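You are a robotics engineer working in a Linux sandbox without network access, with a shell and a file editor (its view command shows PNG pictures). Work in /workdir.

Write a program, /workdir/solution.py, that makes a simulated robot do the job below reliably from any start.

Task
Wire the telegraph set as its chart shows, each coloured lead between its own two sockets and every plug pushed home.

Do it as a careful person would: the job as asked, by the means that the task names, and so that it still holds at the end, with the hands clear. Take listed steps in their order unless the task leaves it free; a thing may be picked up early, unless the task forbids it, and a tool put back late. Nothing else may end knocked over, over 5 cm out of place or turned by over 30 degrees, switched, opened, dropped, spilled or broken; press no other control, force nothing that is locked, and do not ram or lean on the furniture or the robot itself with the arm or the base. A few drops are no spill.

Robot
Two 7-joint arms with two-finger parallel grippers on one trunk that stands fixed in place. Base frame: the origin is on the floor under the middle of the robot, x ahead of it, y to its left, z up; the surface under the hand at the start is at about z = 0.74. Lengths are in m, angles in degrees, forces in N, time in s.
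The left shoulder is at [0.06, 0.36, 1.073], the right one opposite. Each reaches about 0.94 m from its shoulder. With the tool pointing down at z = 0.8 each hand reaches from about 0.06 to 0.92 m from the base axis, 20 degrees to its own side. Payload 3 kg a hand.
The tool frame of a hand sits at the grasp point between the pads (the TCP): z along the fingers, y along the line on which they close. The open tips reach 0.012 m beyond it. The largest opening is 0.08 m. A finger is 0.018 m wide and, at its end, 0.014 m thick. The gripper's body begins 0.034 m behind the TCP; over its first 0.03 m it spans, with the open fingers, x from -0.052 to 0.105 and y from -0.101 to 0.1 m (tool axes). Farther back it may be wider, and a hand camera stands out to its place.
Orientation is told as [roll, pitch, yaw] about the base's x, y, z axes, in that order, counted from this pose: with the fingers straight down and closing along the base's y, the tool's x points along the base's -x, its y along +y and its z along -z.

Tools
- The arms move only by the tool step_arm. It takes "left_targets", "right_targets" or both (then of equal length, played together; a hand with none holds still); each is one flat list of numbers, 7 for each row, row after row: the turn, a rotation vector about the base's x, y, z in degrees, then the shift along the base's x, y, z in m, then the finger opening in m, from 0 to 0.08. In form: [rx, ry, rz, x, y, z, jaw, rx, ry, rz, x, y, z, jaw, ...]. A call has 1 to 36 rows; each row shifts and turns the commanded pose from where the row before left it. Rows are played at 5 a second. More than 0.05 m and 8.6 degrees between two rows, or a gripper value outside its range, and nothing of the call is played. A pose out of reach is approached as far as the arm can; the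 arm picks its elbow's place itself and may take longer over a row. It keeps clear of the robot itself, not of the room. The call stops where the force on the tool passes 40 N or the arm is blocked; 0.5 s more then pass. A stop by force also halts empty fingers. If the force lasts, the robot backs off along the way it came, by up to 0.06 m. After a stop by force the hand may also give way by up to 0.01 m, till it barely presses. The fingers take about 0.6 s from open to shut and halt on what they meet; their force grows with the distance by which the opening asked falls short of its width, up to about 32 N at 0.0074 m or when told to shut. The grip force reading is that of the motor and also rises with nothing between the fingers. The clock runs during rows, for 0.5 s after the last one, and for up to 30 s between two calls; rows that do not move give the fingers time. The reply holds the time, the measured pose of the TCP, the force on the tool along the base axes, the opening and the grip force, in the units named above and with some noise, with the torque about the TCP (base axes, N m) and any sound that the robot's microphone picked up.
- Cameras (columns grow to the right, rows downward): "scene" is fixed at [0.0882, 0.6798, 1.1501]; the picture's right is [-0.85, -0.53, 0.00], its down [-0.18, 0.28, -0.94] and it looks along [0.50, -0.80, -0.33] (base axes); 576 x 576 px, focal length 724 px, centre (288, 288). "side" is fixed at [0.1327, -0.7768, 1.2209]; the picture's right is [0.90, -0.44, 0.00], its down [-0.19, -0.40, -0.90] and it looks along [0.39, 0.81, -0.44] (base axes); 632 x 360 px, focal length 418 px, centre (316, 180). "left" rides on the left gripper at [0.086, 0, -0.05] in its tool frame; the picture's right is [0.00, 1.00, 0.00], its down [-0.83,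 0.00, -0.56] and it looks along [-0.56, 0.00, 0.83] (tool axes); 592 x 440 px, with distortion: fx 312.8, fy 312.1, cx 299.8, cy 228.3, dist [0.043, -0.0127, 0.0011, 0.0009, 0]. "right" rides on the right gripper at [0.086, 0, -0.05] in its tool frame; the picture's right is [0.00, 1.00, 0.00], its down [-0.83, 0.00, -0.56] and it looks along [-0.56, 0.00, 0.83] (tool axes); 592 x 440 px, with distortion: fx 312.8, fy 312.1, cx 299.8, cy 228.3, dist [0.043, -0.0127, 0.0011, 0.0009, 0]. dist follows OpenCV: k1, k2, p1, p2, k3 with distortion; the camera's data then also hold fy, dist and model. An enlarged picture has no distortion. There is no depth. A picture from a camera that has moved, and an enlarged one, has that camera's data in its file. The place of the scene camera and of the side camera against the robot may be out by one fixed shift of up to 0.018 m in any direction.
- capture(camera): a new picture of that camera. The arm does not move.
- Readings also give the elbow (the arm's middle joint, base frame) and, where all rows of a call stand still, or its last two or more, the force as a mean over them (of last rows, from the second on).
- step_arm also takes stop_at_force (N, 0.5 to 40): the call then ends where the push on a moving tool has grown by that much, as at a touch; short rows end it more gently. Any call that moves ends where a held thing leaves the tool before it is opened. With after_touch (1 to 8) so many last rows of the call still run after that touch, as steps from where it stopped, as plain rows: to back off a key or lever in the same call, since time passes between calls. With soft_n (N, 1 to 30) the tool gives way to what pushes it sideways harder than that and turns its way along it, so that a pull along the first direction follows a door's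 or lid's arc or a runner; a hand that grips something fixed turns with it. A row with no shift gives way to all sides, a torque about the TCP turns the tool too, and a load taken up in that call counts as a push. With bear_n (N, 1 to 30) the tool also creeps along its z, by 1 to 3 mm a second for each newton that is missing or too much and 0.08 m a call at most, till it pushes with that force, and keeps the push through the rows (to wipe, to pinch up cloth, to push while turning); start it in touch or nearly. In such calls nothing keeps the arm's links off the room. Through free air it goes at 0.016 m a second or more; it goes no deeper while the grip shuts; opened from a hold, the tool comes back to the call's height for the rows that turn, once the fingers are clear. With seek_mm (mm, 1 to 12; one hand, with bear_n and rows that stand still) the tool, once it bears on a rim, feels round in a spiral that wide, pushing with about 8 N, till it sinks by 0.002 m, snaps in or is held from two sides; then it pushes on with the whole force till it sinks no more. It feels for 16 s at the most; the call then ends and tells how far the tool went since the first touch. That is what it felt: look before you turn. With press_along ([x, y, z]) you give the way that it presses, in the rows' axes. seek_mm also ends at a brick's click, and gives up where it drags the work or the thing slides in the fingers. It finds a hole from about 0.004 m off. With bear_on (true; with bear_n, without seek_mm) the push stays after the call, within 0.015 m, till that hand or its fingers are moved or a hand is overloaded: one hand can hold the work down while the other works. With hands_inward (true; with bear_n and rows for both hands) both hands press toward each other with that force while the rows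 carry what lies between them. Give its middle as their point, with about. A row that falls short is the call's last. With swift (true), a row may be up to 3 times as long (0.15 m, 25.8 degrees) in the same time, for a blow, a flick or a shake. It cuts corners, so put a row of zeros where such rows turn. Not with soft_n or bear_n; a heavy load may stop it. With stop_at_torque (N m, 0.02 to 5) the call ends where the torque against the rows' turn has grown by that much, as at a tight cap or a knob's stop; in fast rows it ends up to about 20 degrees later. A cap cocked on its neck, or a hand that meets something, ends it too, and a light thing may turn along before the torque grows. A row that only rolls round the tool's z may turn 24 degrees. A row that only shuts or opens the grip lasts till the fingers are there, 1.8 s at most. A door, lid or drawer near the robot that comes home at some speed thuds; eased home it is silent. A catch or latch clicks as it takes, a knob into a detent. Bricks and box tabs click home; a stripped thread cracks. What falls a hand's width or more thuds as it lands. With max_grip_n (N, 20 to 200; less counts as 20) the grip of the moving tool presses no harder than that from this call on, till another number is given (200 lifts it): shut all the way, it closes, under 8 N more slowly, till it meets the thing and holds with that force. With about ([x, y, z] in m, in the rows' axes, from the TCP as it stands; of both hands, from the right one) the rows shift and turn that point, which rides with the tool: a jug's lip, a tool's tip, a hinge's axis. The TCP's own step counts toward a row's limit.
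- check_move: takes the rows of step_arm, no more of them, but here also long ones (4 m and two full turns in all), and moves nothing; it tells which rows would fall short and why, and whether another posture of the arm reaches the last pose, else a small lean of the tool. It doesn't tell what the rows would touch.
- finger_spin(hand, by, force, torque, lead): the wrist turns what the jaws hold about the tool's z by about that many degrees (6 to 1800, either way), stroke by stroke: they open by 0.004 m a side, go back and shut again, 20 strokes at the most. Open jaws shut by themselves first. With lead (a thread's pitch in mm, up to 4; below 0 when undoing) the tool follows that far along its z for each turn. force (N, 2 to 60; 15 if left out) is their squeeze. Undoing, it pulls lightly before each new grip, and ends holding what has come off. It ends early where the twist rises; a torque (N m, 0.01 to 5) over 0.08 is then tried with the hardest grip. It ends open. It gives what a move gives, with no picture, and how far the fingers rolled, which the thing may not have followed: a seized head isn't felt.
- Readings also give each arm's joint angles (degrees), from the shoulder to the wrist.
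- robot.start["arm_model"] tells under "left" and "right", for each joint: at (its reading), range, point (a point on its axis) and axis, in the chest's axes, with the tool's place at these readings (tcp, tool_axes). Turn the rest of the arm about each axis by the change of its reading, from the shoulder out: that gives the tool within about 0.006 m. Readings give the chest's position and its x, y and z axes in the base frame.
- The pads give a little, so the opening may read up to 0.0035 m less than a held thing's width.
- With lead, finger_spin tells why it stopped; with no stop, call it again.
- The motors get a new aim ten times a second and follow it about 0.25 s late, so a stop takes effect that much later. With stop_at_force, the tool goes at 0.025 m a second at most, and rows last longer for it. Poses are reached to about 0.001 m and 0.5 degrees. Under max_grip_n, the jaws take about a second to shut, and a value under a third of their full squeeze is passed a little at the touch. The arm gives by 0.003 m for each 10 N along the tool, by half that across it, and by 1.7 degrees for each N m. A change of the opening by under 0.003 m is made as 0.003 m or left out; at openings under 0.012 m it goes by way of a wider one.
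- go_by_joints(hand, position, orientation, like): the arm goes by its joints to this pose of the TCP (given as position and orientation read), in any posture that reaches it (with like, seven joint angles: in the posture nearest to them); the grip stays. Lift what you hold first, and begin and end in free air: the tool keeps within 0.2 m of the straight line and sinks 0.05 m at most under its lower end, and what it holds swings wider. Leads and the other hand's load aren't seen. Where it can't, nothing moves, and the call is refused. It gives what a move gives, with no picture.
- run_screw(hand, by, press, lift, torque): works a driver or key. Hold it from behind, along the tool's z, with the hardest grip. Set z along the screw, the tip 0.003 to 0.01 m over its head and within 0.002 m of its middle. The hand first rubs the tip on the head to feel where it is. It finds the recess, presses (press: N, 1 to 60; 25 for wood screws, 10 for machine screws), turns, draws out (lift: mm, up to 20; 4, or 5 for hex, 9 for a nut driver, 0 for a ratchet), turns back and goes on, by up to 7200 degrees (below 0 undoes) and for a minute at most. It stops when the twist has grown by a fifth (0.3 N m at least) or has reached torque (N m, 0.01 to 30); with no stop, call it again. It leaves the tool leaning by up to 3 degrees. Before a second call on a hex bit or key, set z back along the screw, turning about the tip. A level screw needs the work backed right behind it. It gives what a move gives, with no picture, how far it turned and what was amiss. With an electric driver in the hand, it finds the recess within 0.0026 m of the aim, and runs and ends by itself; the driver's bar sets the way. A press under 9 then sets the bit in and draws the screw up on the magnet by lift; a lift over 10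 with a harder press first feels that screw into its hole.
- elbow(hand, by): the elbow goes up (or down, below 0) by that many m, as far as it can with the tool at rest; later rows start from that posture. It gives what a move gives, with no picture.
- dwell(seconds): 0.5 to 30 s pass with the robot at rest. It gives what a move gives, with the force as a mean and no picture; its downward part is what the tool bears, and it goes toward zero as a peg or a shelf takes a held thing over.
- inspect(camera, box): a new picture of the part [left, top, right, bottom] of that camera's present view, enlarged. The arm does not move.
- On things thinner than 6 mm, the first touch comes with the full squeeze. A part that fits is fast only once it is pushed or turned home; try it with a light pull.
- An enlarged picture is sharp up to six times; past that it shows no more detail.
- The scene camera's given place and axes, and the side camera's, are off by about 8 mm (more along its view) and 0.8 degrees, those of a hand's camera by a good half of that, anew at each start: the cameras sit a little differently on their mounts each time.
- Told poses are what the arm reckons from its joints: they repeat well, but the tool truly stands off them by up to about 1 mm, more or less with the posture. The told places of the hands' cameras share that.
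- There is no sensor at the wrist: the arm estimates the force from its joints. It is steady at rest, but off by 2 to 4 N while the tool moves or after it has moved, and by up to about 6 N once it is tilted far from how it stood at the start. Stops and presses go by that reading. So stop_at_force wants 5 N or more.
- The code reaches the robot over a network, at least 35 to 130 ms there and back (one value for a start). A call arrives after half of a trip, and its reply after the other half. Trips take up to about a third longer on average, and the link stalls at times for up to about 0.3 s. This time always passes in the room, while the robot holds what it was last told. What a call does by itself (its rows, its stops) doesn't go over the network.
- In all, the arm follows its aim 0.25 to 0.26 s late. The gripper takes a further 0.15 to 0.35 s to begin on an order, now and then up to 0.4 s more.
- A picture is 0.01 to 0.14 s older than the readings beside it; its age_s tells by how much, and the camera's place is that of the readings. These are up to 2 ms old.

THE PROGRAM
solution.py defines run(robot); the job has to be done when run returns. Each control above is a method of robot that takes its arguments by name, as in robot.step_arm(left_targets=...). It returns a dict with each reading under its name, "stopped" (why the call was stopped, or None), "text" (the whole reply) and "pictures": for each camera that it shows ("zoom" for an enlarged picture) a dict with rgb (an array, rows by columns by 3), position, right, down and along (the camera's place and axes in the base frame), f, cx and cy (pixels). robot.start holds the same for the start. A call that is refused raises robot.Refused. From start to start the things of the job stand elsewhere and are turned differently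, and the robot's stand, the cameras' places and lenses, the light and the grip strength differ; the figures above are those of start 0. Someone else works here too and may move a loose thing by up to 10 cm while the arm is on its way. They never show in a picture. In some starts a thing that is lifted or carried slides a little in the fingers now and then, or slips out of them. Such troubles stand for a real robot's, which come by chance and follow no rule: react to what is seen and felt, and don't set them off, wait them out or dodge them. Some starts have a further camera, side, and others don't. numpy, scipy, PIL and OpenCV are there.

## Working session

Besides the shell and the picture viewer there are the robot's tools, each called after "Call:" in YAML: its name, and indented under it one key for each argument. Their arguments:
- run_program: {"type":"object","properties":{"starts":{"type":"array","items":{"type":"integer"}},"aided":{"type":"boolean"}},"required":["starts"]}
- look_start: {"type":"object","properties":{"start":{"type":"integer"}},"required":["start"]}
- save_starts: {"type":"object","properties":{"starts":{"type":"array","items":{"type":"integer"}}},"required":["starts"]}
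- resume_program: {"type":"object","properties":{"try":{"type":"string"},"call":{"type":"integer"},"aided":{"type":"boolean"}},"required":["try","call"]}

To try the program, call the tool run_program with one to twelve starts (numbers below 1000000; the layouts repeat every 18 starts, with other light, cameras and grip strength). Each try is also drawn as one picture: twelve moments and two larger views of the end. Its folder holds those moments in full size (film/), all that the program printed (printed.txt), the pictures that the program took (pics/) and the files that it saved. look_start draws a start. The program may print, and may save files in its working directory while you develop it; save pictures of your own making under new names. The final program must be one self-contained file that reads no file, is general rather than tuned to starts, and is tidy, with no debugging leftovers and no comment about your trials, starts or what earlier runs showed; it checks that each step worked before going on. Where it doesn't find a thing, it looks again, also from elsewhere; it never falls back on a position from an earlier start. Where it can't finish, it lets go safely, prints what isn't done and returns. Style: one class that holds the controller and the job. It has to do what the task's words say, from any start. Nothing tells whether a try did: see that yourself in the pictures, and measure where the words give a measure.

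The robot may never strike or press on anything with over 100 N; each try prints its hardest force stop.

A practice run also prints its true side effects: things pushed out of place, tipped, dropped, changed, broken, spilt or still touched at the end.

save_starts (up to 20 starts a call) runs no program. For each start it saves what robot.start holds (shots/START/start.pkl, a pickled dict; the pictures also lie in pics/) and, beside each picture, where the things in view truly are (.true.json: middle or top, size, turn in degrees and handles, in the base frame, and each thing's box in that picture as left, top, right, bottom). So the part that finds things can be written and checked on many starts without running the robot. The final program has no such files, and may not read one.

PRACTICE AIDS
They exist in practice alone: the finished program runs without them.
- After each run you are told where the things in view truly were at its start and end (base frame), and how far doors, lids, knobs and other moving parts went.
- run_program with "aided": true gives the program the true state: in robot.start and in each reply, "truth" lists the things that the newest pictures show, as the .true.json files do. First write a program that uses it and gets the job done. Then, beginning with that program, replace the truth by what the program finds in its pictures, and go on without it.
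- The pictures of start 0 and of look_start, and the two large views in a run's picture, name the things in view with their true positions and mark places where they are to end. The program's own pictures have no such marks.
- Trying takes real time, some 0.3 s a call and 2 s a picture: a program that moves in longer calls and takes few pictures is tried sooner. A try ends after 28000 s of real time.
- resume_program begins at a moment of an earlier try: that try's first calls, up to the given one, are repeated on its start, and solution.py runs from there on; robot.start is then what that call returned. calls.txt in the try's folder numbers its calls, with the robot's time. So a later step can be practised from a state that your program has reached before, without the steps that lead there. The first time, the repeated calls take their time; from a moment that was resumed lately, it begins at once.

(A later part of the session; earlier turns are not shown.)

Call:
run_program:
  starts: [26,27,29,30,31,32,33,34]
  aided: true

```text
start 26: the program ran to its end; ended at 847 s after 472 calls; force stops 0; side effects: none; picture: runs/028_start26/film.png
truly, at the start (base frame, m): red lead middle [0.607, -0.154, 0.743]; red plug middle [0.606, 0.083, 0.747], turned 0.0 degrees; red plug middle [0.608, -0.392, 0.747], turned -179.0 degrees; yellow lead middle [0.607, -0.018, 0.743]; yellow plug middle [0.569, 0.216, 0.747], turned 9.0 degrees; yellow plug middle [0.642, -0.253, 0.747], turned -174.0 degrees; blue lead middle [0.649, -0.122, 0.743]; blue plug middle [0.652, 0.116, 0.747], turned -1.0 degrees; blue plug middle [0.644, -0.36, 0.747], turned 178.0 degrees; green lead middle [0.512, -0.057, 0.743]; green plug middle [0.479, 0.179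, 0.747], turned 8.0 degrees; green plug middle [0.542, -0.293, 0.747], turned -172.0 degrees; swivel mirror middle [0.594, 0.415, 0.784], turned -75.0 degrees; knurled nut middle [0.505, 0.37, 0.747], turned -90.0 degrees; black eyepiece middle [0.65, 0.415, 0.77], turned -90.0 degrees; lens tube middle [0.705, 0.415, 0.8], turned -90.0 degrees
truly, at the end (base frame, m): red lead middle [0.599, 0.058, 0.754]; red plug middle [0.717, 0.004, 0.774], turned -97.0 degrees; red plug middle [0.727, 0.075, 0.774], turned -98.0 degrees; yellow lead middle [0.578, -0.143, 0.753]; yellow plug middle [0.682, -0.254, 0.774], turned -98.0 degrees; yellow plug middle [0.709, -0.054, 0.774], turned -98.0 degrees; blue lead middle [0.562, -0.238, 0.754]; blue plug middle [0.675, -0.312, 0.774], turned -98.0 degrees; blue plug middle [0.692, -0.183, 0.774], turned -98.0 degrees; green lead middle [0.606, 0.019, 0.752]; green plug middle [0.73, 0.133, 0.773], turned -98.0 degrees; green plug middle [0.699, -0.125, 0.774], turned -98.0 degrees; telegraph set middle [0.778, -0.1, 0.813], turned -98.0 degrees; wiring chart middle [0.993, -0.068, 0.873], turned -92.0 degrees; new wheel middle [0.63, -0.535, 0.772], turned -90.0 degrees; wheel stand middle [0.67, -0.535, 0.756], turned -90.0 degrees
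setback: the left arm fell short
setback: the left arm fell short
setback: the left arm fell short
setback: the left arm fell short
setback: the left arm fell short
setback: the left arm fell short
setback: the left arm fell short
setback: the left arm fell short
setback: the left arm fell short
steps: wire relay wire relay wire relay rake relay rake relay rake relay rake relay wire

start 27: the program ran to its end; ended at 624 s after 373 calls; force stops 0; side effects: none; picture: runs/028_start27/film.png
truly, at the start (base frame, m): red lead middle [0.527, 0.023, 0.743]; red plug middle [0.549, 0.26, 0.747], turned -5.0 degrees; red plug middle [0.504, -0.214, 0.747], turned 175.0 degrees; yellow lead middle [0.433, -0.085, 0.744]; yellow plug middle [0.499, 0.14, 0.747], turned -28.0 degrees; yellow plug middle [0.407, -0.322, 0.747], turned 171.0 degrees; blue lead middle [0.586, -0.026, 0.743]; blue plug middle [0.589, 0.212, 0.747], turned -1.0 degrees; blue plug middle [0.581, -0.264, 0.747], turned 179.0 degrees; green lead middle [0.462, 0.052, 0.743]; green plug middle [0.471, 0.288, 0.747], turned -8.0 degrees; green plug middle [0.443, -0.182, 0.747], turned 169.0 degrees; lens tube middle [0.655, 0.465, 0.8], turned -90.0 degrees; swivel mirror middle [0.544, 0.465, 0.784], turned -75.0 degrees; black eyepiece middle [0.6, 0.465, 0.77], turned -90.0 degrees; knurled nut middle [0.455, 0.42, 0.747], turned -90.0 degrees
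truly, at the end (base frame, m): red lead middle [0.509, 0.05, 0.754]; red plug middle [0.627, 0.086, 0.774], turned -81.0 degrees; red plug middle [0.638, 0.015, 0.774], turned -80.0 degrees; yellow lead middle [0.552, -0.168, 0.755]; yellow plug middle [0.649, -0.042, 0.774], turned -80.0 degrees; yellow plug middle [0.684, -0.241, 0.774], turned -80.0 degrees; blue lead middle [0.564, -0.269, 0.755]; blue plug middle [0.693, -0.298, 0.774], turned -77.0 degrees; blue plug middle [0.672, -0.17, 0.774], turned -85.0 degrees; green lead middle [0.529, 0.001, 0.762]; green plug middle [0.662, -0.113, 0.774], turned 100.0 degrees; green plug middle [0.617, 0.143, 0.774], turned 101.0 degrees; knurled nut middle [0.455, 0.42, 0.747], turned -90.0 degrees; swivel mirror middle [0.544, 0.465, 0.784], turned -75.0 degrees; brass column middle [0.45, 0.505, 0.757], turned -90.0 degrees; new wheel middle [0.58, -0.485, 0.772], turned -90.0 degrees
all four leads are wired as the chart shows, and every plug is home
steps: relay wire wire wire relay wire

start 29: the program ran to its end; ended at 728 s after 440 calls; force stops 0; side effects: none; picture: runs/028_start29/film.png
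truly, at the start (base frame, m): red lead middle [0.49, 0.036, 0.743]; red plug middle [0.497, 0.274, 0.747], turned -2.0 degrees; red plug middle [0.482, -0.202, 0.747], turned 178.0 degrees; yellow lead middle [0.358, -0.138, 0.743]; yellow plug middle [0.349, 0.099, 0.747], turned 9.0 degrees; yellow plug middle [0.365, -0.376, 0.747], turned -177.0 degrees; blue lead middle [0.436, -0.089, 0.743]; blue plug middle [0.451, 0.149, 0.747], turned -4.0 degrees; blue plug middle [0.419, -0.326, 0.747], turned 176.0 degrees; green lead middle [0.337, 0.049, 0.743]; green plug middle [0.335, 0.287, 0.747], turned 0.0 degrees; green plug middle [0.336, -0.189, 0.747], turned 177.0 degrees; new wheel middle [0.48, -0.485, 0.772], turned -90.0 degrees; wiring chart middle [0.853, 0.043, 0.873], turned -89.0 degrees; wheel stand middle [0.52, -0.485, 0.756], turned -90.0 degrees; telegraph set middle [0.64, -0.033, 0.813], turned -93.0 degrees
truly, at the end (base frame, m): red lead middle [0.452, 0.098, 0.752]; red plug middle [0.572, 0.065, 0.774], turned -93.0 degrees; red plug middle [0.576, 0.137, 0.774], turned -93.0 degrees; yellow lead middle [0.444, -0.091, 0.754]; yellow plug middle [0.557, -0.195, 0.774], turned -93.0 degrees; yellow plug middle [0.569, 0.007, 0.774], turned -93.0 degrees; blue lead middle [0.436, -0.188, 0.754]; blue plug middle [0.554, -0.253, 0.774], turned -93.0 degrees; blue plug middle [0.561, -0.123, 0.774], turned -94.0 degrees; green lead middle [0.462, 0.075, 0.756]; green plug middle [0.58, 0.194, 0.774], turned -93.0 degrees; green plug middle [0.565, -0.065, 0.774], turned -93.0 degrees; swivel mirror middle [0.444, 0.465, 0.784], turned -75.0 degrees; black eyepiece middle [0.5, 0.465, 0.77], turned -90.0 degrees; new wheel middle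 [0.48, -0.485, 0.772], turned -90.0 degrees; lens tube middle [0.555, 0.465, 0.8], turned -90.0 degrees
setback: the yellow plug does not lie as it seemed to
setback: the yellow plug does not lie as it seemed to
setback: the yellow plug does not lie as it seemed to
all four leads are wired as the chart shows, and every plug is home
steps: relay wire wire wire wire wire relay wire relay wire

start 30: the program ran to its end; ended at 717 s after 418 calls; force stops 1, the hardest at 40 N; side effects: none; picture: runs/028_start30/film.png
truly, at the start (base frame, m): red lead middle [0.537, -0.038, 0.743]; red plug middle [0.555, 0.199, 0.747], turned -4.0 degrees; red plug middle [0.518, -0.276, 0.747], turned 176.0 degrees; yellow lead middle [0.464, -0.139, 0.743]; yellow plug middle [0.515, 0.09, 0.747], turned -23.0 degrees; yellow plug middle [0.457, -0.376, 0.747], turned -179.0 degrees; blue lead middle [0.446, -0.003, 0.743]; blue plug middle [0.454, 0.235, 0.747], turned -1.0 degrees; blue plug middle [0.437, -0.241, 0.747], turned 178.0 degrees; green lead middle [0.361, -0.072, 0.743]; green plug middle [0.368, 0.166, 0.747], turned -2.0 degrees; green plug middle [0.352, -0.31, 0.747], turned 178.0 degrees; telegraph set middle [0.651, -0.015, 0.813], turned -91.0 degrees; lens tube middle [0.605, 0.465, 0.8], turned -90.0 degrees; black eyepiece middle [0.55, 0.465, 0.77], turned -90.0 degrees; wiring chart middle [0.872, -0.076, 0.873], turned -89.0 degrees
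truly, at the end (base frame, m): red lead middle [0.454, 0.112, 0.759]; red plug middle [0.579, 0.08, 0.774], turned -94.0 degrees; red plug middle [0.579, 0.152, 0.774], turned 109.0 degrees; yellow lead middle [0.46, -0.086, 0.753]; yellow plug middle [0.577, -0.18, 0.774], turned -90.0 degrees; yellow plug middle [0.578, 0.022, 0.774], turned -91.0 degrees; blue lead middle [0.453, -0.181, 0.755]; blue plug middle [0.577, -0.108, 0.774], turned -91.0 degrees; blue plug middle [0.576, -0.238, 0.774], turned -90.0 degrees; green lead middle [0.469, 0.086, 0.754]; green plug middle [0.58, 0.21, 0.774], turned -90.0 degrees; green plug middle [0.578, -0.05, 0.774], turned -91.0 degrees; swivel mirror middle [0.494, 0.465, 0.784], turned -75.0 degrees; knurled nut middle [0.405, 0.42, 0.747], turned -90.0 degrees; new wheel middle [0.53, -0.485, 0.772], turned -90.0 degrees; brass column middle [0.4, 0.505, 0.757], turned -90.0 degrees
all four leads are wired as the chart shows, and every plug is home
steps: relay wire wire wire relay rake rake relay rake relay rake relay wire

start 31: the program ran to its end; ended at 530 s after 330 calls; force stops 0; side effects: none; picture: runs/028_start31/film.png
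truly, at the start (base frame, m): red lead middle [0.447, -0.02, 0.743]; red plug middle [0.454, 0.218, 0.747], turned -2.0 degrees; red plug middle [0.421, -0.255, 0.747], turned 168.0 degrees; yellow lead middle [0.351, 0.027, 0.743]; yellow plug middle [0.344, 0.265, 0.747], turned 1.0 degrees; yellow plug middle [0.394, -0.204, 0.747], turned -160.0 degrees; blue lead middle [0.437, -0.12, 0.743]; blue plug middle [0.41, 0.116, 0.747], turned 8.0 degrees; blue plug middle [0.476, -0.352, 0.747], turned -172.0 degrees; green lead middle [0.325, -0.099, 0.743]; green plug middle [0.301, 0.138, 0.747], turned 6.0 degrees; green plug middle [0.348, -0.336, 0.747], turned -174.0 degrees; new wheel middle [0.48, -0.535, 0.772], turned -90.0 degrees; wheel stand middle [0.52, -0.535, 0.756], turned -90.0 degrees; telegraph set middle [0.625, -0.11, 0.813], turned -87.0 degrees; lens tube middle [0.555, 0.415, 0.8], turned -90.0 degrees
truly, at the end (base frame, m): red lead middle [0.421, 0.019, 0.753]; red plug middle [0.542, 0.052, 0.774], turned -87.0 degrees; red plug middle [0.547, -0.02, 0.774], turned -87.0 degrees; yellow lead middle [0.438, -0.186, 0.753]; yellow plug middle [0.549, -0.078, 0.774], turned -87.0 degrees; yellow plug middle [0.559, -0.279, 0.774], turned -87.0 degrees; blue lead middle [0.439, -0.292, 0.753]; blue plug middle [0.562, -0.337, 0.774], turned -87.0 degrees; blue plug middle [0.556, -0.207, 0.774], turned -88.0 degrees; green lead middle [0.436, -0.021, 0.757]; green plug middle [0.541, 0.11, 0.774], turned -87.0 degrees; green plug middle [0.553, -0.149, 0.774], turned -87.0 degrees; swivel mirror middle [0.444, 0.415, 0.784], turned -75.0 degrees; black eyepiece middle [0.5, 0.415, 0.77], turned -90.0 degrees; lens tube middle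 [0.555, 0.415, 0.8], turned -90.0 degrees; optics block middle [0.5, 0.415, 0.757], turned -90.0 degrees
all four leads are wired as the chart shows, and every plug is home
steps: wire wire wire relay wire

start 32: the program ran to its end; ended at 724 s after 413 calls; force stops 0; side effects: none; picture: runs/028_start32/film.png
truly, at the start (base frame, m): red lead middle [0.516, 0.203, 0.743]; red plug middle [0.525, 0.436, 0.747], turned -14.0 degrees; red plug middle [0.499, -0.03, 0.747], turned 172.0 degrees; yellow lead middle [0.489, 0.146, 0.744]; yellow plug middle [0.547, 0.376, 0.747], turned -4.0 degrees; yellow plug middle [0.432, -0.083, 0.747], turned 169.0 degrees; blue lead middle [0.484, -0.024, 0.744]; blue plug middle [0.472, 0.215, 0.747], turned 0.0 degrees; blue plug middle [0.491, -0.262, 0.747], turned -179.0 degrees; green lead middle [0.362, 0.162, 0.743]; green plug middle [0.359, 0.4, 0.747], turned 0.0 degrees; green plug middle [0.362, -0.076, 0.747], turned -180.0 degrees; telegraph set middle [0.647, 0.05, 0.813], turned -95.0 degrees; new wheel middle [0.53, -0.385, 0.772], turned -90.0 degrees; wheel stand middle [0.57, -0.385, 0.756], turned -90.0 degrees; knurled nut middle [0.405, 0.52, 0.747], turned -90.0 degrees
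truly, at the end (base frame, m): red lead middle [0.464, 0.213, 0.756]; red plug middle [0.582, 0.15, 0.774], turned -96.0 degrees; red plug middle [0.588, 0.222, 0.774], turned -95.0 degrees; yellow lead middle [0.45, -0.001, 0.754]; yellow plug middle [0.559, -0.109, 0.774], turned -95.0 degrees; yellow plug middle [0.576, 0.092, 0.774], turned -95.0 degrees; blue lead middle [0.439, -0.093, 0.753]; blue plug middle [0.554, -0.167, 0.774], turned -95.0 degrees; blue plug middle [0.565, -0.037, 0.774], turned -95.0 degrees; green lead middle [0.473, 0.164, 0.754]; green plug middle [0.593, 0.279, 0.774], turned -95.0 degrees; green plug middle [0.57, 0.02, 0.774], turned -95.0 degrees; thumb nut middle [0.555, -0.514, 0.82], turned -90.0 degrees; new wheel middle [0.53, -0.385, 0.772], turned -90.0 degrees; knurled nut middle [0.405, 0.52, 0.747], turned -90.0 degrees; swivel mirror middle [0.494, 0.565, 0.784], turned -75.0 degrees
all four leads are wired as the chart shows, and every plug is home
steps: wire relay wire relay wire relay wire

start 33: the program ran to its end; ended at 768 s after 452 calls; force stops 0; side effects: none; picture: runs/028_start33/film.png
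truly, at the start (base frame, m): red lead middle [0.513, 0.058, 0.743]; red plug middle [0.563, 0.29, 0.747], turned -13.0 degrees; red plug middle [0.454, -0.171, 0.747], turned 167.0 degrees; yellow lead middle [0.439, -0.062, 0.743]; yellow plug middle [0.508, 0.166, 0.747], turned -16.0 degrees; yellow plug middle [0.373, -0.291, 0.747], turned 164.0 degrees; blue lead middle [0.503, -0.146, 0.743]; blue plug middle [0.558, 0.082, 0.747], turned -1.0 degrees; blue plug middle [0.441, -0.375, 0.747], turned 170.0 degrees; green lead middle [0.386, 0.079, 0.743]; green plug middle [0.437, 0.311, 0.747], turned -13.0 degrees; green plug middle [0.333, -0.153, 0.747], turned 167.0 degrees; telegraph set middle [0.637, -0.028, 0.813], turned -86.0 degrees; new wheel middle [0.48, -0.485, 0.772], turned -90.0 degrees; lens tube middle [0.555, 0.465, 0.8], turned -90.0 degrees; wheel stand middle [0.52, -0.485, 0.756], turned -90.0 degrees
truly, at the end (base frame, m): red lead middle [0.431, 0.099, 0.754]; red plug middle [0.552, 0.132, 0.774], turned -86.0 degrees; yellow lead middle [0.458, -0.129, 0.761]; yellow plug middle [0.578, -0.199, 0.774], turned -85.0 degrees; yellow plug middle [0.562, 0.002, 0.774], turned -85.0 degrees; blue lead middle [0.454, -0.197, 0.758]; blue plug middle [0.582, -0.257, 0.774], turned -85.0 degrees; blue plug middle [0.572, -0.128, 0.774], turned -86.0 degrees; green lead middle [0.447, 0.059, 0.755]; green plug middle [0.547, 0.189, 0.774], turned -85.0 degrees; green plug middle [0.567, -0.07, 0.774], turned -86.0 degrees; swivel mirror middle [0.444, 0.465, 0.784], turned -75.0 degrees; black eyepiece middle [0.5, 0.465, 0.77], turned -90.0 degrees; new wheel middle [0.48, -0.485, 0.772], turned -90.0 degrees; lens tube middle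 [0.555, 0.465, 0.8], turned -90.0 degrees; knurled nut middle [0.355, 0.42, 0.747], turned -90.0 degrees
setback: the red lead is caught
all four leads are wired as the chart shows, and every plug is home
steps: relay wire wire relay wire relay pick tip_set relay wire

start 34: the program ran to its end; ended at 606 s after 368 calls; force stops 0; side effects: none; picture: runs/028_start34/film.png
truly, at the start (base frame, m): red lead middle [0.605, 0.075, 0.743]; red plug middle [0.586, 0.312, 0.747], turned 5.0 degrees; red plug middle [0.625, -0.162, 0.747], turned -175.0 degrees; yellow lead middle [0.506, -0.098, 0.743]; yellow plug middle [0.477, 0.139, 0.747], turned 12.0 degrees; yellow plug middle [0.527, -0.335, 0.747], turned -175.0 degrees; blue lead middle [0.538, -0.008, 0.743]; blue plug middle [0.546, 0.23, 0.747], turned -4.0 degrees; blue plug middle [0.565, -0.241, 0.747], turned -161.0 degrees; green lead middle [0.486, 0.17, 0.743]; green plug middle [0.5, 0.407, 0.747], turned -4.0 degrees; green plug middle [0.471, -0.068, 0.747], turned 176.0 degrees; telegraph set middle [0.744, 0.055, 0.813], turned -91.0 degrees; knurled nut middle [0.505, 0.47, 0.747], turned -90.0 degrees; new wheel middle [0.63, -0.435, 0.772], turned -90.0 degrees; swivel mirror middle [0.594, 0.515, 0.784], turned -75.0 degrees
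truly, at the end (base frame, m): red lead middle [0.551, 0.179, 0.752]; red plug middle [0.672, 0.151, 0.774], turned -91.0 degrees; red plug middle [0.673, 0.223, 0.774], turned -91.0 degrees; yellow lead middle [0.553, -0.016, 0.753]; yellow plug middle [0.671, 0.093, 0.774], turned -91.0 degrees; yellow plug middle [0.667, -0.109, 0.774], turned -91.0 degrees; blue lead middle [0.545, -0.109, 0.754]; blue plug middle [0.666, -0.167, 0.774], turned -91.0 degrees; blue plug middle [0.669, -0.037, 0.774], turned -91.0 degrees; green lead middle [0.562, 0.157, 0.756]; green plug middle [0.675, 0.281, 0.774], turned -91.0 degrees; green plug middle [0.67, 0.021, 0.774], turned -91.0 degrees; knurled nut middle [0.505, 0.47, 0.747], turned -90.0 degrees; swivel mirror middle [0.594, 0.515, 0.784], turned -75.0 degrees; brass column middle [0.5, 0.555, 0.757], turned -90.0 degrees; new wheel middle [0.63, -0.435, 0.772], turned -90.0 degrees
all four leads are wired as the chart shows, and every plug is home
steps: relay wire wire wire relay wire
```

```bash
cd /workdir; tools/tr.sh 028_start26 95 | cut -c1-300
```

```text
#103 < survey (<red [[0.606 0.08] 90 l 1.08 loop] [[0.608 -0.39] -89 r 0.07]>, <yellow cov[(0)] [[0.568 0.214] 100 l -0.04] [[0.64 -0.248] -85 NOGRIP]>, <blue cov[(1)] [[0.652 0.114] 89 NOGRIP loop] [[0.644 -0.357] -91 NOGRIP]>)
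#103 > relay (<red 
#115 < course ([0.5067 -0.38 1.2596], -88.8, 0.1) ([0.5056 0.14 0.7796], 90, 0.1) cost [0.11, 0.11, 0.11] 557
#134 < survey (<red [[0.506 0.142] 89 l -0.03] [[0.5 -0.328] -93 r -0.06]>, <yellow [[0.568 0.214] 100 l -0.04] [[0.63 -0.251] -89 NOGRIP]>, <blue [[0.652 0.112] 88 NOGRIP loop] [[0.644 -0.359] -91 NOGRIP]>)
#134 > wire (<red 
#153 > insert (left, 1)
#172 > insert (right, 2)
#202 < survey (<yellow [[0.568 0.214] 100 l -0.04] [[0.63 -0.254] -88 NOGRIP]>, <blue [[0.652 0.114] 90 NOGRIP loop] [[0.644 -0.36] -91 NOGRIP]>)
#202 > relay (<yellow 
#212 < course ([0.5206 0.305 1.2596], 90, 11.8) ([0.5206 -0.2142 0.7796], -90, 11.8) cost [0.07, 0.08, 0.08] 423
#232 < survey (<yellow [[0.516 0.252] 88 l -0.05] [[0.52 -0.218] -89 r -0.04]>, <blue [[0.652 0.114] 88 m0.84 NOGRIP loop] [[0.644 -0.36] -91 NOGRIP]>)
#232 > wire (<yellow 
#250 > insert (right, 6)
#269 > insert (left, 3)
#297 < survey (<blue [[0.652 0.114] 88 m0.83 NOGRIP loop] [[0.644 -0.36] -91 NOGRIP]>)
#297 > relay (<blue 
#297 > rake (3, [[0.652 0.114] 88 m
#315 < survey (<blue [[0.632 0.114] 65 m0.74 NOGRIP loop] [[0.644 -0.354] -90 NOGRIP]>)
#315 > relay (<blue 
#315 > rake (3, [[0.644 -0.354] -90
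#333 < survey (<blue [[0.634 0.114] 69 m0.74 NOGRIP loop] [[0.636 -0.339] -61 NOGRIP]>)
#333 > relay (<blue 
#333 > rake (3, [[0.634 0.114] 69 m
#351 < survey (<blue [[0.608 0.104] 53 m0.83 NOGRIP loop] [[0.636 -0.34] -64 NOGRIP]>)
#351 > relay (<blue 
#351 > rake (3, [[0.636 -0.34] -64 
#369 < survey (<blue [[0.608 0.104] 54 m0.83 NOGRIP loop] [[0.576 -0.353] -86 r -0.07]>)
#369 > relay (<blue 
#379 < course ([0.4947 -0.3648 1.2596], -85.7, 11.7) ([0.4906 0.155 0.7796], 90, 11.7) cost [0.27, 0.28, 0.29] 556
#399 < survey (<blue [[0.492 0.158] 90 l -0.03] [[0.492 -0.312] -87 r -0.06]>)
#399 > wire (<blue 
#417 > insert (right, 7)
#435 > insert (left, 5)
   #442 STOP 804.0 {'': 9} l [0.6741, -0.18, 0.7801] [0.0, -17.3, -7.6] F[-1.9, -0.3, 0.8] o0.0129 
   #443 SEEK went the first touch: [0.0049, -0.0001, -0.0001]
#454 > check_plugs ()
#455 PRINT setback: the left arm fell short
#456 > check_plugs ()
#457 PRINT setback: the left arm fell short
#458 > check_plugs ()
#459 PRINT setback: the left arm fell short
#460 > check_plugs ()
#461 PRINT setback: the left arm fell short
#462 > check_plugs ()
#463 PRINT setback: the left arm fell short
#464 > check_plugs ()
#465 PRINT setback: the left arm fell short
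#466 > check_plugs ()
#467 PRINT setback: the left arm fell short
#468 > check_plugs ()
#469 PRINT setback: the left arm fell short
#470 > check_plugs ()
#471 PRINT setback: the left arm fell short
```

```bash
cd /workdir && grep -B4 "^! " runs/028_start26/trace.txt | grep -v "^! \|^--" | cut -c1-260 | head -30
```

```text
      #454 t825.9  l [0.6701, -0.1789, 0.9195] [0.1, -17.6, -8.3] F[1.1, 0.2, 0.9] o0.0257 r [0.3607, -0.5991, 1.0199] [-0.2, 0.1, -0.1] F[-0.2, 1.0, -0.2] o0.0257 
== step at 454
> check_plugs ()
      #455 t828.8  l [0.7151, -0.0028, 0.9486] [-0.5, 14.7, -8.0] F[-0.7, 0.0, 1.4] o0.0257 r [0.6419, -0.2855, 0.9674] [0.1, 20.5, -6.6] F[-3.1, 0.5, -1.2] o0.0257  left hand out of reach, approached as far as the arm can: row 11 (row 11: joint 3 at its end (
      #456 t829.9  l [0.7141, -0.002, 0.948] [0.0, 14.8, -7.9] F[1.6, -0.8, -0.1] o0.0257 r [0.6423, -0.2858, 0.9685] [0.2, 20.4, -6.5] F[-1.7, 0.8, -0.9] o0.0257 
== step at 456
> check_plugs ()
      #457 t831.1  l [0.7148, -0.0016, 0.9486] [0.1, 14.7, -7.9] F[0.8, -1.2, 0.7] o0.0257 r [0.6673, -0.2571, 0.963] [-0.1, 22.5, -7.3] F[-2.3, 0.2, -0.9] o0.0257  left hand out of reach, approached as far as the arm can: row 1 (row 1: the arm is stretched; s
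      #458 t832.1  l [0.7146, -0.0013, 0.9481] [0.0, 14.9, -7.9] F[-0.8, -0.8, -0.2] o0.0257 r [0.6672, -0.2569, 0.9629] [-0.1, 22.4, -7.3] F[-2.6, 0.4, -0.4] o0.0257 
== step at 458
> check_plugs ()
      #459 t833.3  l [0.7141, 0.0021, 0.9477] [0.0, 15.4, -7.9] F[-0.7, -1.6, 0.1] o0.0257 r [0.6804, -0.2427, 0.9604] [0.0, 23.2, -7.7] F[-1.5, 0.3, 0.7] o0.0257  left hand out of reach, approached as far as the arm can: row 1 (row 1: the arm is stretched; sh
      #460 t834.4  l [0.714, 0.0012, 0.9483] [0.0, 15.3, -7.9] F[-1.8, 0.3, 0.1] o0.0257 r [0.6802, -0.2432, 0.9607] [0.0, 23.2, -7.8] F[-1.7, 0.7, 0.3] o0.0257 
== step at 460
> check_plugs ()
      #461 t835.5  l [0.7141, 0.0038, 0.9478] [0.0, 15.7, -7.9] F[-1.0, -1.0, -0.2] o0.0257 r [0.6865, -0.2354, 0.9601] [0.0, 23.7, -7.7] F[-2.3, 0.2, 0.0] o0.0257  left hand out of reach, approached as far as the arm can: row 1 (row 1: the arm is stretched; s
      #462 t836.5  l [0.7139, 0.0034, 0.9482] [0.0, 15.6, -7.9] F[-0.3, -0.8, -0.8] o0.0257 r [0.6864, -0.2357, 0.9602] [0.0, 23.7, -7.8] F[-2.3, 0.1, 0.0] o0.0257 
== step at 462
> check_plugs ()
      #463 t837.6  l [0.7139, 0.0052, 0.9485] [0.1, 15.9, -7.9] F[0.6, -1.4, 0.4] o0.0257 r [0.69, -0.232, 0.9591] [0.0, 24.2, -7.7] F[-3.5, 0.6, -0.8] o0.0257  left hand out of reach, approached as far as the arm can: row 1 (row 1: joint 3 at its end (1 is at
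      #464 t838.6  l [0.7142, 0.0046, 0.9488] [-0.4, 15.9, -8.1] F[-1.2, -1.0, 1.7] o0.0257 r [0.69, -0.2321, 0.9593] [0.0, 24.2, -7.7] F[-2.9, -0.6, -1.1] o0.0257 
== step at 464
> check_plugs ()
      #465 t839.4  l [0.7131, 0.0059, 0.9486] [-0.4, 16.3, -8.1] F[-0.9, -0.4, 0.2] o0.0257 r [0.691, -0.23, 0.9594] [0.0, 24.2, -7.7] F[-2.2, -0.6, 0.1] o0.0257  left hand out of reach, approached as far as the arm can: row 1 (row 1: the arm is stretched; sho
      #466 t840.5  l [0.7129, 0.0061, 0.9483] [0.1, 16.2, -7.9] F[-0.6, -0.4, 1.0] o0.0257 r [0.6911, -0.2301, 0.9595] [0.0, 24.2, -7.7] F[-2.2, -0.7, 0.1] o0.0257 
== step at 466
> check_plugs ()
      #467 t841.3  l [0.713, 0.008, 0.9488] [0.2, 16.3, -7.9] F[-0.1, -0.1, 0.4] o0.0257 r [0.6921, -0.2296, 0.9585] [0.0, 24.2, -7.7] F[-2.7, 1.6, -0.3] o0.0257  left hand out of reach, approached as far as the arm can: row 1 (row 1: joint 3 at its end (1 is 
      #468 t842.3  l [0.713, 0.0082, 0.9488] [0.1, 16.3, -7.9] F[0.3, 0.3, 0.4] o0.0257 r [0.6921, -0.2297, 0.9585] [0.0, 24.2, -7.7] F[-2.7, 1.6, -0.2] o0.0257 
== step at 468
```

```bash
cd /workdir && awk '/> insert \(.*, 0\)/{f=1} f{print; n++} n>24{exit}' runs/028_start26/trace.txt | cut -c1-220; for r in 028_start27 028_start29 028_start30 028_start31 028_start32 028_start33 028_start34; do echo == $r; tools/tr.sh $r | grep -A1 "STOP\|SEEK\|PRINT set\|< plug_gaps\|False" | grep -v "^--\|< check_plugs {}\|survey" | cut -c1-200; done
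```

```text
> insert (left, 0)
      #53 t77.0  l [0.6704, 0.1117, 0.8447] [-0.1, -12.0, -7.5] F[-0.6, -2.1, 0.9] o0.0129 r [0.5582, -0.127, 0.92] [-0.3, -11.7, -7.3] F[-0.8, 1.0, -0.6] o0.0129 
      #54 capture {'camera': 'left'}
< fit_set ([ 0.7142 -0.0913  0.7739 -7.5638 -0.0578], ((0, 1, 2, 3))) 0.0s
< aim_at [0.7437 0.1307 0.7737] 0.1s
      #55 inspect {'camera': 'left', 'box': [202, 269, 382, 404]}
< fit_held_plug ([ 0.0162 -0.     -0.011 ], -7.097, 1.078) 0.7s
      #56 t82.6 {'stop_at_force': 10} l [0.7075, 0.1353, 0.7805] [0.0, -10.4, -7.6] F[-0.8, -0.9, 2.8] o0.0129 
      #57 t84.2 {'stop_at_force': 10} l [0.709, 0.1354, 0.7808] [0.0, -9.9, -7.6] F[-1.1, -1.0, 0.7] o0.0129 
      #58 t86.8 {'stop_at_force': 9} l [0.7166, 0.1344, 0.781] [0.0, -9.9, -7.6] F[-4.6, -1.9, 1.7] o0.0129 
      #59 t87.8  l [0.7178, 0.1344, 0.7807] [0.0, -9.8, -7.5] F[-5.5, -1.6, 2.7] o0.0129 
      #60 t88.8  l [0.7183, 0.1339, 0.7808] [0.1, -9.8, -7.5] F[-8.3, 0.7, 1.6] o0.0129 
      #61 t89.8  l [0.7206, 0.134, 0.7806] [0.1, -9.7, -7.7] F[-6.7, 0.4, 1.8] o0.0129 
      #62 t90.9  l [0.7215, 0.1337, 0.7806] [0.1, -9.6, -7.7] F[-7.6, 0.5, 1.2] o0.0129 
      #63 t91.9  l [0.7222, 0.1336, 0.7804] [0.1, -9.6, -7.7] F[-11.2, 2.4, 3.4] o0.0129 
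      #64 t92.9  l [0.7228, 0.1334, 0.7804] [0.2, -9.5, -7.7] F[-14.9, 2.0, 4.5] o0.0129 
      #65 t93.9  l [0.723, 0.1334, 0.7804] [0.2, -9.4, -7.7] F[-19.1, 3.3, 5.9] o0.0129 
      #66 t95.0  l [0.7231, 0.1334, 0.7804] [0.2, -9.2, -7.7] F[-22.3, 2.6, 6.7] o0.0129 
      #67 t96.0  l [0.7232, 0.1334, 0.7804] [0.2, -9.1, -7.7] F[-25.6, 3.5, 7.5] o0.0129 
      #68 t97.0  l [0.725, 0.1333, 0.7803] [0.2, -8.8, -7.7] F[-26.3, 3.7, 6.9] o0.0129 
      #69 t98.0  l [0.7263, 0.1332, 0.78] [0.2, -8.8, -7.7] F[-28.3, 4.4, 6.9] o0.0129 
      #70 t99.0  l [0.7277, 0.1329, 0.7794] [0.2, -8.8, -7.7] F[-26.9, 6.4, 7.8] o0.0129 
      #71 t100.1  l [0.7292, 0.1328, 0.7796] [0.2, -8.8, -7.7] F[-28.1, 6.0, 6.7] o0.0129 
      #72 t101.1  l [0.7292, 0.1328, 0.7796] [0.2, -8.8, -7.7] F[-30.0, 6.3, 7.3] o0.0129 
      #73 t102.1  l [0.7292, 0.1329, 0.7796] [0.1, -9.3, -7.6] F[-4.9, -0.2, 0.4] o0.0129 
== 028_start27
#370 < plug_gaps {0:0.0001993 1:0.0003221 2:0.001057 3:0.0007941 4:-0.0009668 5:-0.001037 6:-0.0007649 7:-0.0007539} 0.4s
== 028_start29
#147 PRINT setback: the yellow plug does not lie as it seemed to
   #184 STOP 275.1 {'': 9} l [0.5624, 0.1947, 0.7823] [0.0, -12.0, -3.6] F[1.1, -2.2, 0.3] o0.0125 
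   #185 SEEK went the first touch: [0.0079, -0.0001, 0.0005]
#194 > insert (right, 4)
#229 PRINT setback: the yellow plug does not lie as it seemed to
#242 PRINT setback: the yellow plug does not lie as it seemed to
   #326 STOP 518.3 {'': 9} l [0.5505, 0.0063, 0.7801] [0.0, -20.2, -3.7] F[-1.8, -1.8, -1.1] o0.0127 
   #327 SEEK went the first touch: [0.0061, -0.0001, 0.0]
   #422 SEEK went the first touch: [0.0078, 0.0008, 0.0002]
#433 > check_plugs ()
#436 < plug_gaps {0:-0.001491 1:-0.001458 2:-0.001251 3:-0.001123 4:-0.001059 5:-0.001165 6:-0.001015 7:-0.001129} 0.4s
== 028_start30
   #113 STOP 192.3 {'': 9} l [0.5568, 0.0207, 0.779] [0.1, -14.8, -0.6] F[0.9, 0.8, -2.1] o0.0128 
   #114 SEEK went the first touch: [0.0072, 0.0005, 0.003] stops so far: 1, the hardest at 40
#414 < plug_gaps {0:-0.001408 1:-0.001194 2:-0.0007181 3:8.555e-06 4:-0.0003489 5:-0.0003313 6:0.0002728 7:0.0004482} 0.4s
== 028_start31
   #289 STOP 465.4 {'': 9} r [0.5452, -0.3374, 0.7795] [-0.1, -19.3, 2.5] F[1.8, 2.9, 3.7] o0.013 
   #290 SEEK went the first touch: [0.0053, 0.0004, -0.0001]
#301 > insert (left, 5)
#326 < plug_gaps {0:-0.0006567 1:-5.518e-05 2:-0.000775 3:-0.000936 4:-0.001292 5:-0.00214 6:-0.002148 7:-0.002178} 0.4s
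== 028_start32
#409 < plug_gaps {0:-0.0007318 1:-0.000578 2:-1.282e-05 3:0.0005947 4:-0.001133 5:-0.001085 6:-0.0003289 7:-0.0002824} 0.4s
== 028_start33
   #309 STOP 508.0 {'': 11} r [0.4534, -0.1757, 0.8986] [-0.2, -11.9, -85.5] F[5.6, -0.6, -3.9] o0.0129 
#316 PRINT setback: the red lead is caught
   #430 STOP 739.3 {'': 9} r [0.545, 0.0592, 0.78] [-0.2, -19.3, 4.3] F[1.5, -0.3, -1.3] o0.0129 
#445 > check_plugs ()
#448 < plug_gaps {0:-0.0009214 1:-0.0006456 2:-0.000399 3:-0.0001706 4:-0.0003164 5:-0.000383 6:-0.0002053 7:3.312e-05} 0.5s
== 028_start34
   #114 STOP 188.3 {'': 9} r [0.6599, 0.1527, 0.782] [-0.2, -19.4, -1.0] F[2.2, 1.6, -4.7] o0.0126 
#364 < plug_gaps {0:-0.001136 1:-0.000944 2:-0.0007287 3:-0.0006849 4:0.0002817 5:-0.0003021 6:0.00016 7:-0.0004918} 0.4s
```

```bash
cd /workdir && grep -B6 -A2 -m1 "passed its limit" runs/028_start30/trace.txt | cut -c1-330; grep -B4 -A2 -m1 "stops so far" runs/028_start30/trace.txt | cut -c1-330; tools/tr.sh 028_start33 270 400 | cut -c1-260; tools/tr.sh 028_start29 130 300 | grep -v insert | cut -c1-260; tools/tr.sh 028_start30 230 380 | cut -c1-200
```

```text
> wire (<yellow cov  [[0.405 0.342] 91 m0.94 L480 l -0.07] [[ 0.41  -0.125] -80 m0.94 L480 r -0.02]>)
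> pick_plug (1, (-0.06743, left, ([0.4052 0.3372 0.7468], 91.39, 12)))
      #71 t114.4  l [0.4046, 0.3373, 0.9202] [0.0, -12.1, 91.8] F[1.0, 0.2, 0.6] o0.0265 
      #72 inspect {'camera': 'left', 'box': [195, 26, 415, 191]}
      #73 t117.7  l [0.4029, 0.3359, 0.8] [0.0, -12.1, 91.2] F[1.3, 0.5, -1.7] o0.0265 
      #74 t120.3 {'stop_at_force': 8} l [0.4037, 0.3374, 0.76] [0.1, -12.1, 91.1] F[1.7, -0.4, 1.1] o0.0265 
      #75 t122.5 {'stop_at_force': 6} l [0.4039, 0.3375, 0.7537] [0.0, -12.0, 91.2] F[2.8, 0.3, 0.6] o0.0265 stopped in row 8 (left hand): the force on the tool passed its limit at 40 N (the readings are from after the stop); the commanded pose is now the measured one stops so far: 1, the hardest at 40 N
      #76 t123.3  l [0.4043, 0.336, 0.7546] [0.0, -12.0, 91.1] F[2.2, 1.1, 0.3] o0.0265  stops so far: 1, the hardest at 40 N
< touch_down True 0.0s
      #71 t114.4  l [0.4046, 0.3373, 0.9202] [0.0, -12.1, 91.8] F[1.0, 0.2, 0.6] o0.0265 
      #72 inspect {'camera': 'left', 'box': [195, 26, 415, 191]}
      #73 t117.7  l [0.4029, 0.3359, 0.8] [0.0, -12.1, 91.2] F[1.3, 0.5, -1.7] o0.0265 
      #74 t120.3 {'stop_at_force': 8} l [0.4037, 0.3374, 0.76] [0.1, -12.1, 91.1] F[1.7, -0.4, 1.1] o0.0265 
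      #75 t122.5 {'stop_at_force': 6} l [0.4039, 0.3375, 0.7537] [0.0, -12.0, 91.2] F[2.8, 0.3, 0.6] o0.0265 stopped in row 8 (left hand): the force on the tool passed its limit at 40 N (the readings are from after the stop); the commanded pose is now the measured one stops so far: 1, the hardest at 40 N
      #76 t123.3  l [0.4043, 0.336, 0.7546] [0.0, -12.0, 91.1] F[2.2, 1.1, 0.3] o0.0265  stops so far: 1, the hardest at 40 N
< touch_down True 0.0s
#297 < survey (<red [[0.563 0.288] 75 NOGRIP] [[0.452 -0.169] -103 r 0.27 loop]>)
#297 > relay (<red 
#307 < course ([0.3868 -0.4548 1.2592], -85.7, 12) ([0.3342 0.0612 0.7792], 96, 12) cost [0.37, 0.41, 0.42] 613
   #309 STOP 508.0 {'': 11} r [0.4534, -0.1757, 0.8986] [-0.2, -11.9, -85.5] F[5.6, -0.6, -3.9] o0.0129 
#316 PRINT setback: the red lead is caught
#324 < survey (<red TRAPPED [[0.565 0.288] 73 NOGRIP] [[0.453 -0.165] -88 r 0.97 loop]>)
#324 > free_from_set (<red TRAPPED 
#324 > pick (0, (-0.9589, left, ([0.5668 0.2943 0.7462], -107.2, 12)), (0.0008, 0.0145))
#332 > tip_set (right)
#356 < survey (<red [[0.424 0.28] 74 l -0.06] [[0.454 -0.178] -94 r 0.97 loop]>)
#356 > relay (<red 
#367 < course ([0.3529 0.2578 1.2592], 73.9, 11.9) ([0.3376 -0.2605 0.7792], -90, 11.9) cost [0.25, 0.25, 0.3] 575
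#387 < survey (<red [[0.331 0.206] 87 l -0.04] [[0.333 -0.263] -86 r -0.05]>)
#387 > wire (<red 
#139 < survey (<yellow [[0.348 0.096] 100 l 1.08] [[0.364 -0.373] -88 r -0.07]>, <green [[0.336 0.286] 91 l -0.06] [[0.336 -0.185] -93 r 1.03]>, <blue [[0.452 0.146] 86 l -0.03 loop] [[0.42 -0.324] -94 r -0.06]>)
#139 > wire (<yellow 
#147 PRINT setback: the yellow plug does not lie as it seemed to
#155 < survey (<yellow [[0.348 0.096] 101 l 2.07] [[0.364 -0.376] -89 r -0.07]>, <green [[0.336 0.286] 91 l -0.06] [[0.338 -0.184] -94 r 1.03]>, <blue [[0.452 0.146] 86 l -0.03 loop] [[0.418 -0.326] -94 r -0.06]>)
#155 > wire (<green 
   #184 STOP 275.1 {'': 9} l [0.5624, 0.1947, 0.7823] [0.0, -12.0, -3.6] F[1.1, -2.2, 0.3] o0.0125 
   #185 SEEK went the first touch: [0.0079, -0.0001, 0.0005]
#224 < survey (<yellow [[0.35 0.096] 99 l -0.02] [[0.364 -0.376] -89 r -0.07]>, <blue [[0.452 0.146] 86 NOGRIP loop] [[0.42 -0.324] -94 r -0.06]>)
#224 > wire (<yellow 
#229 PRINT setback: the yellow plug does not lie as it seemed to
#237 < survey (<yellow [[0.35 0.096] 99 l 0.98] [[0.364 -0.376] -88 r -0.07]>, <blue [[0.452 0.146] 86 NOGRIP loop] [[0.418 -0.323] -94 r -0.06]>)
#237 > wire (<yellow 
#242 PRINT setback: the yellow plug does not lie as it seemed to
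#251 < survey (<yellow [[0.35 0.096] 99 NOGRIP] [[0.364 -0.376] -88 r -0.07]>, <blue [[0.452 0.146] 85 NOGRIP loop] [[0.42 -0.323] -94 r -0.06]>)
#251 > relay (<yellow 
#262 < course ([0.3588 -0.275 1.2598], -88.2, 12.1) ([0.357 0.2437 0.7798], 90, 12.1) cost [0.06, 0.07, 0.08] 635
#281 < survey (<yellow [[0.356 0.248] 88 l -0.05] [[0.368 -0.222] -90 r -0.04]>, <blue [[0.452 0.146] 85 NOGRIP loop] [[0.42 -0.326] -93 r -0.06]>)
#281 > wire (<yellow 
#239 > insert (right, 4)
#269 < survey (<red [[0.553 0.196] 85 NOGRIP loop] [[0.519 -0.274] -94 NOGRIP]>)
#269 > relay (<red 
#269 > rake (0, [[0.519 -0.274] -94
#269 > rake (0, [[0.553 0.196] 85 m
#287 < survey (<red [[0.483 0.18] 75 m0.77 NOGRIP loop] [[0.519 -0.27] -91 NOGRIP]>)
#287 > relay (<red 
#287 > rake (0, [[0.483 0.18] 75 m0
#305 < survey (<red [[0.445 0.198] 89 NOGRIP] [[0.519 -0.266] -88 NOGRIP]>)
#305 > relay (<red 
#305 > rake (0, [[0.519 -0.266] -88
#323 < survey (<red [[0.445 0.198] 90 NOGRIP] [[0.469 -0.27] -88 r -0.05]>)
#323 > relay (<red 
#333 < course ([0.4676 -0.425 1.2598], -88.3, 12) ([0.4659 0.0948 0.7798], 90, 12) cost [0.54, 0.57, 0.62] 594
#352 < survey (<red [[0.451 0.098] 79 l -0.02 loop] [[0.46 -0.37] -101 r -0.07]>)
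#352 > wire (<red 
#370 > insert (left, 1)
```

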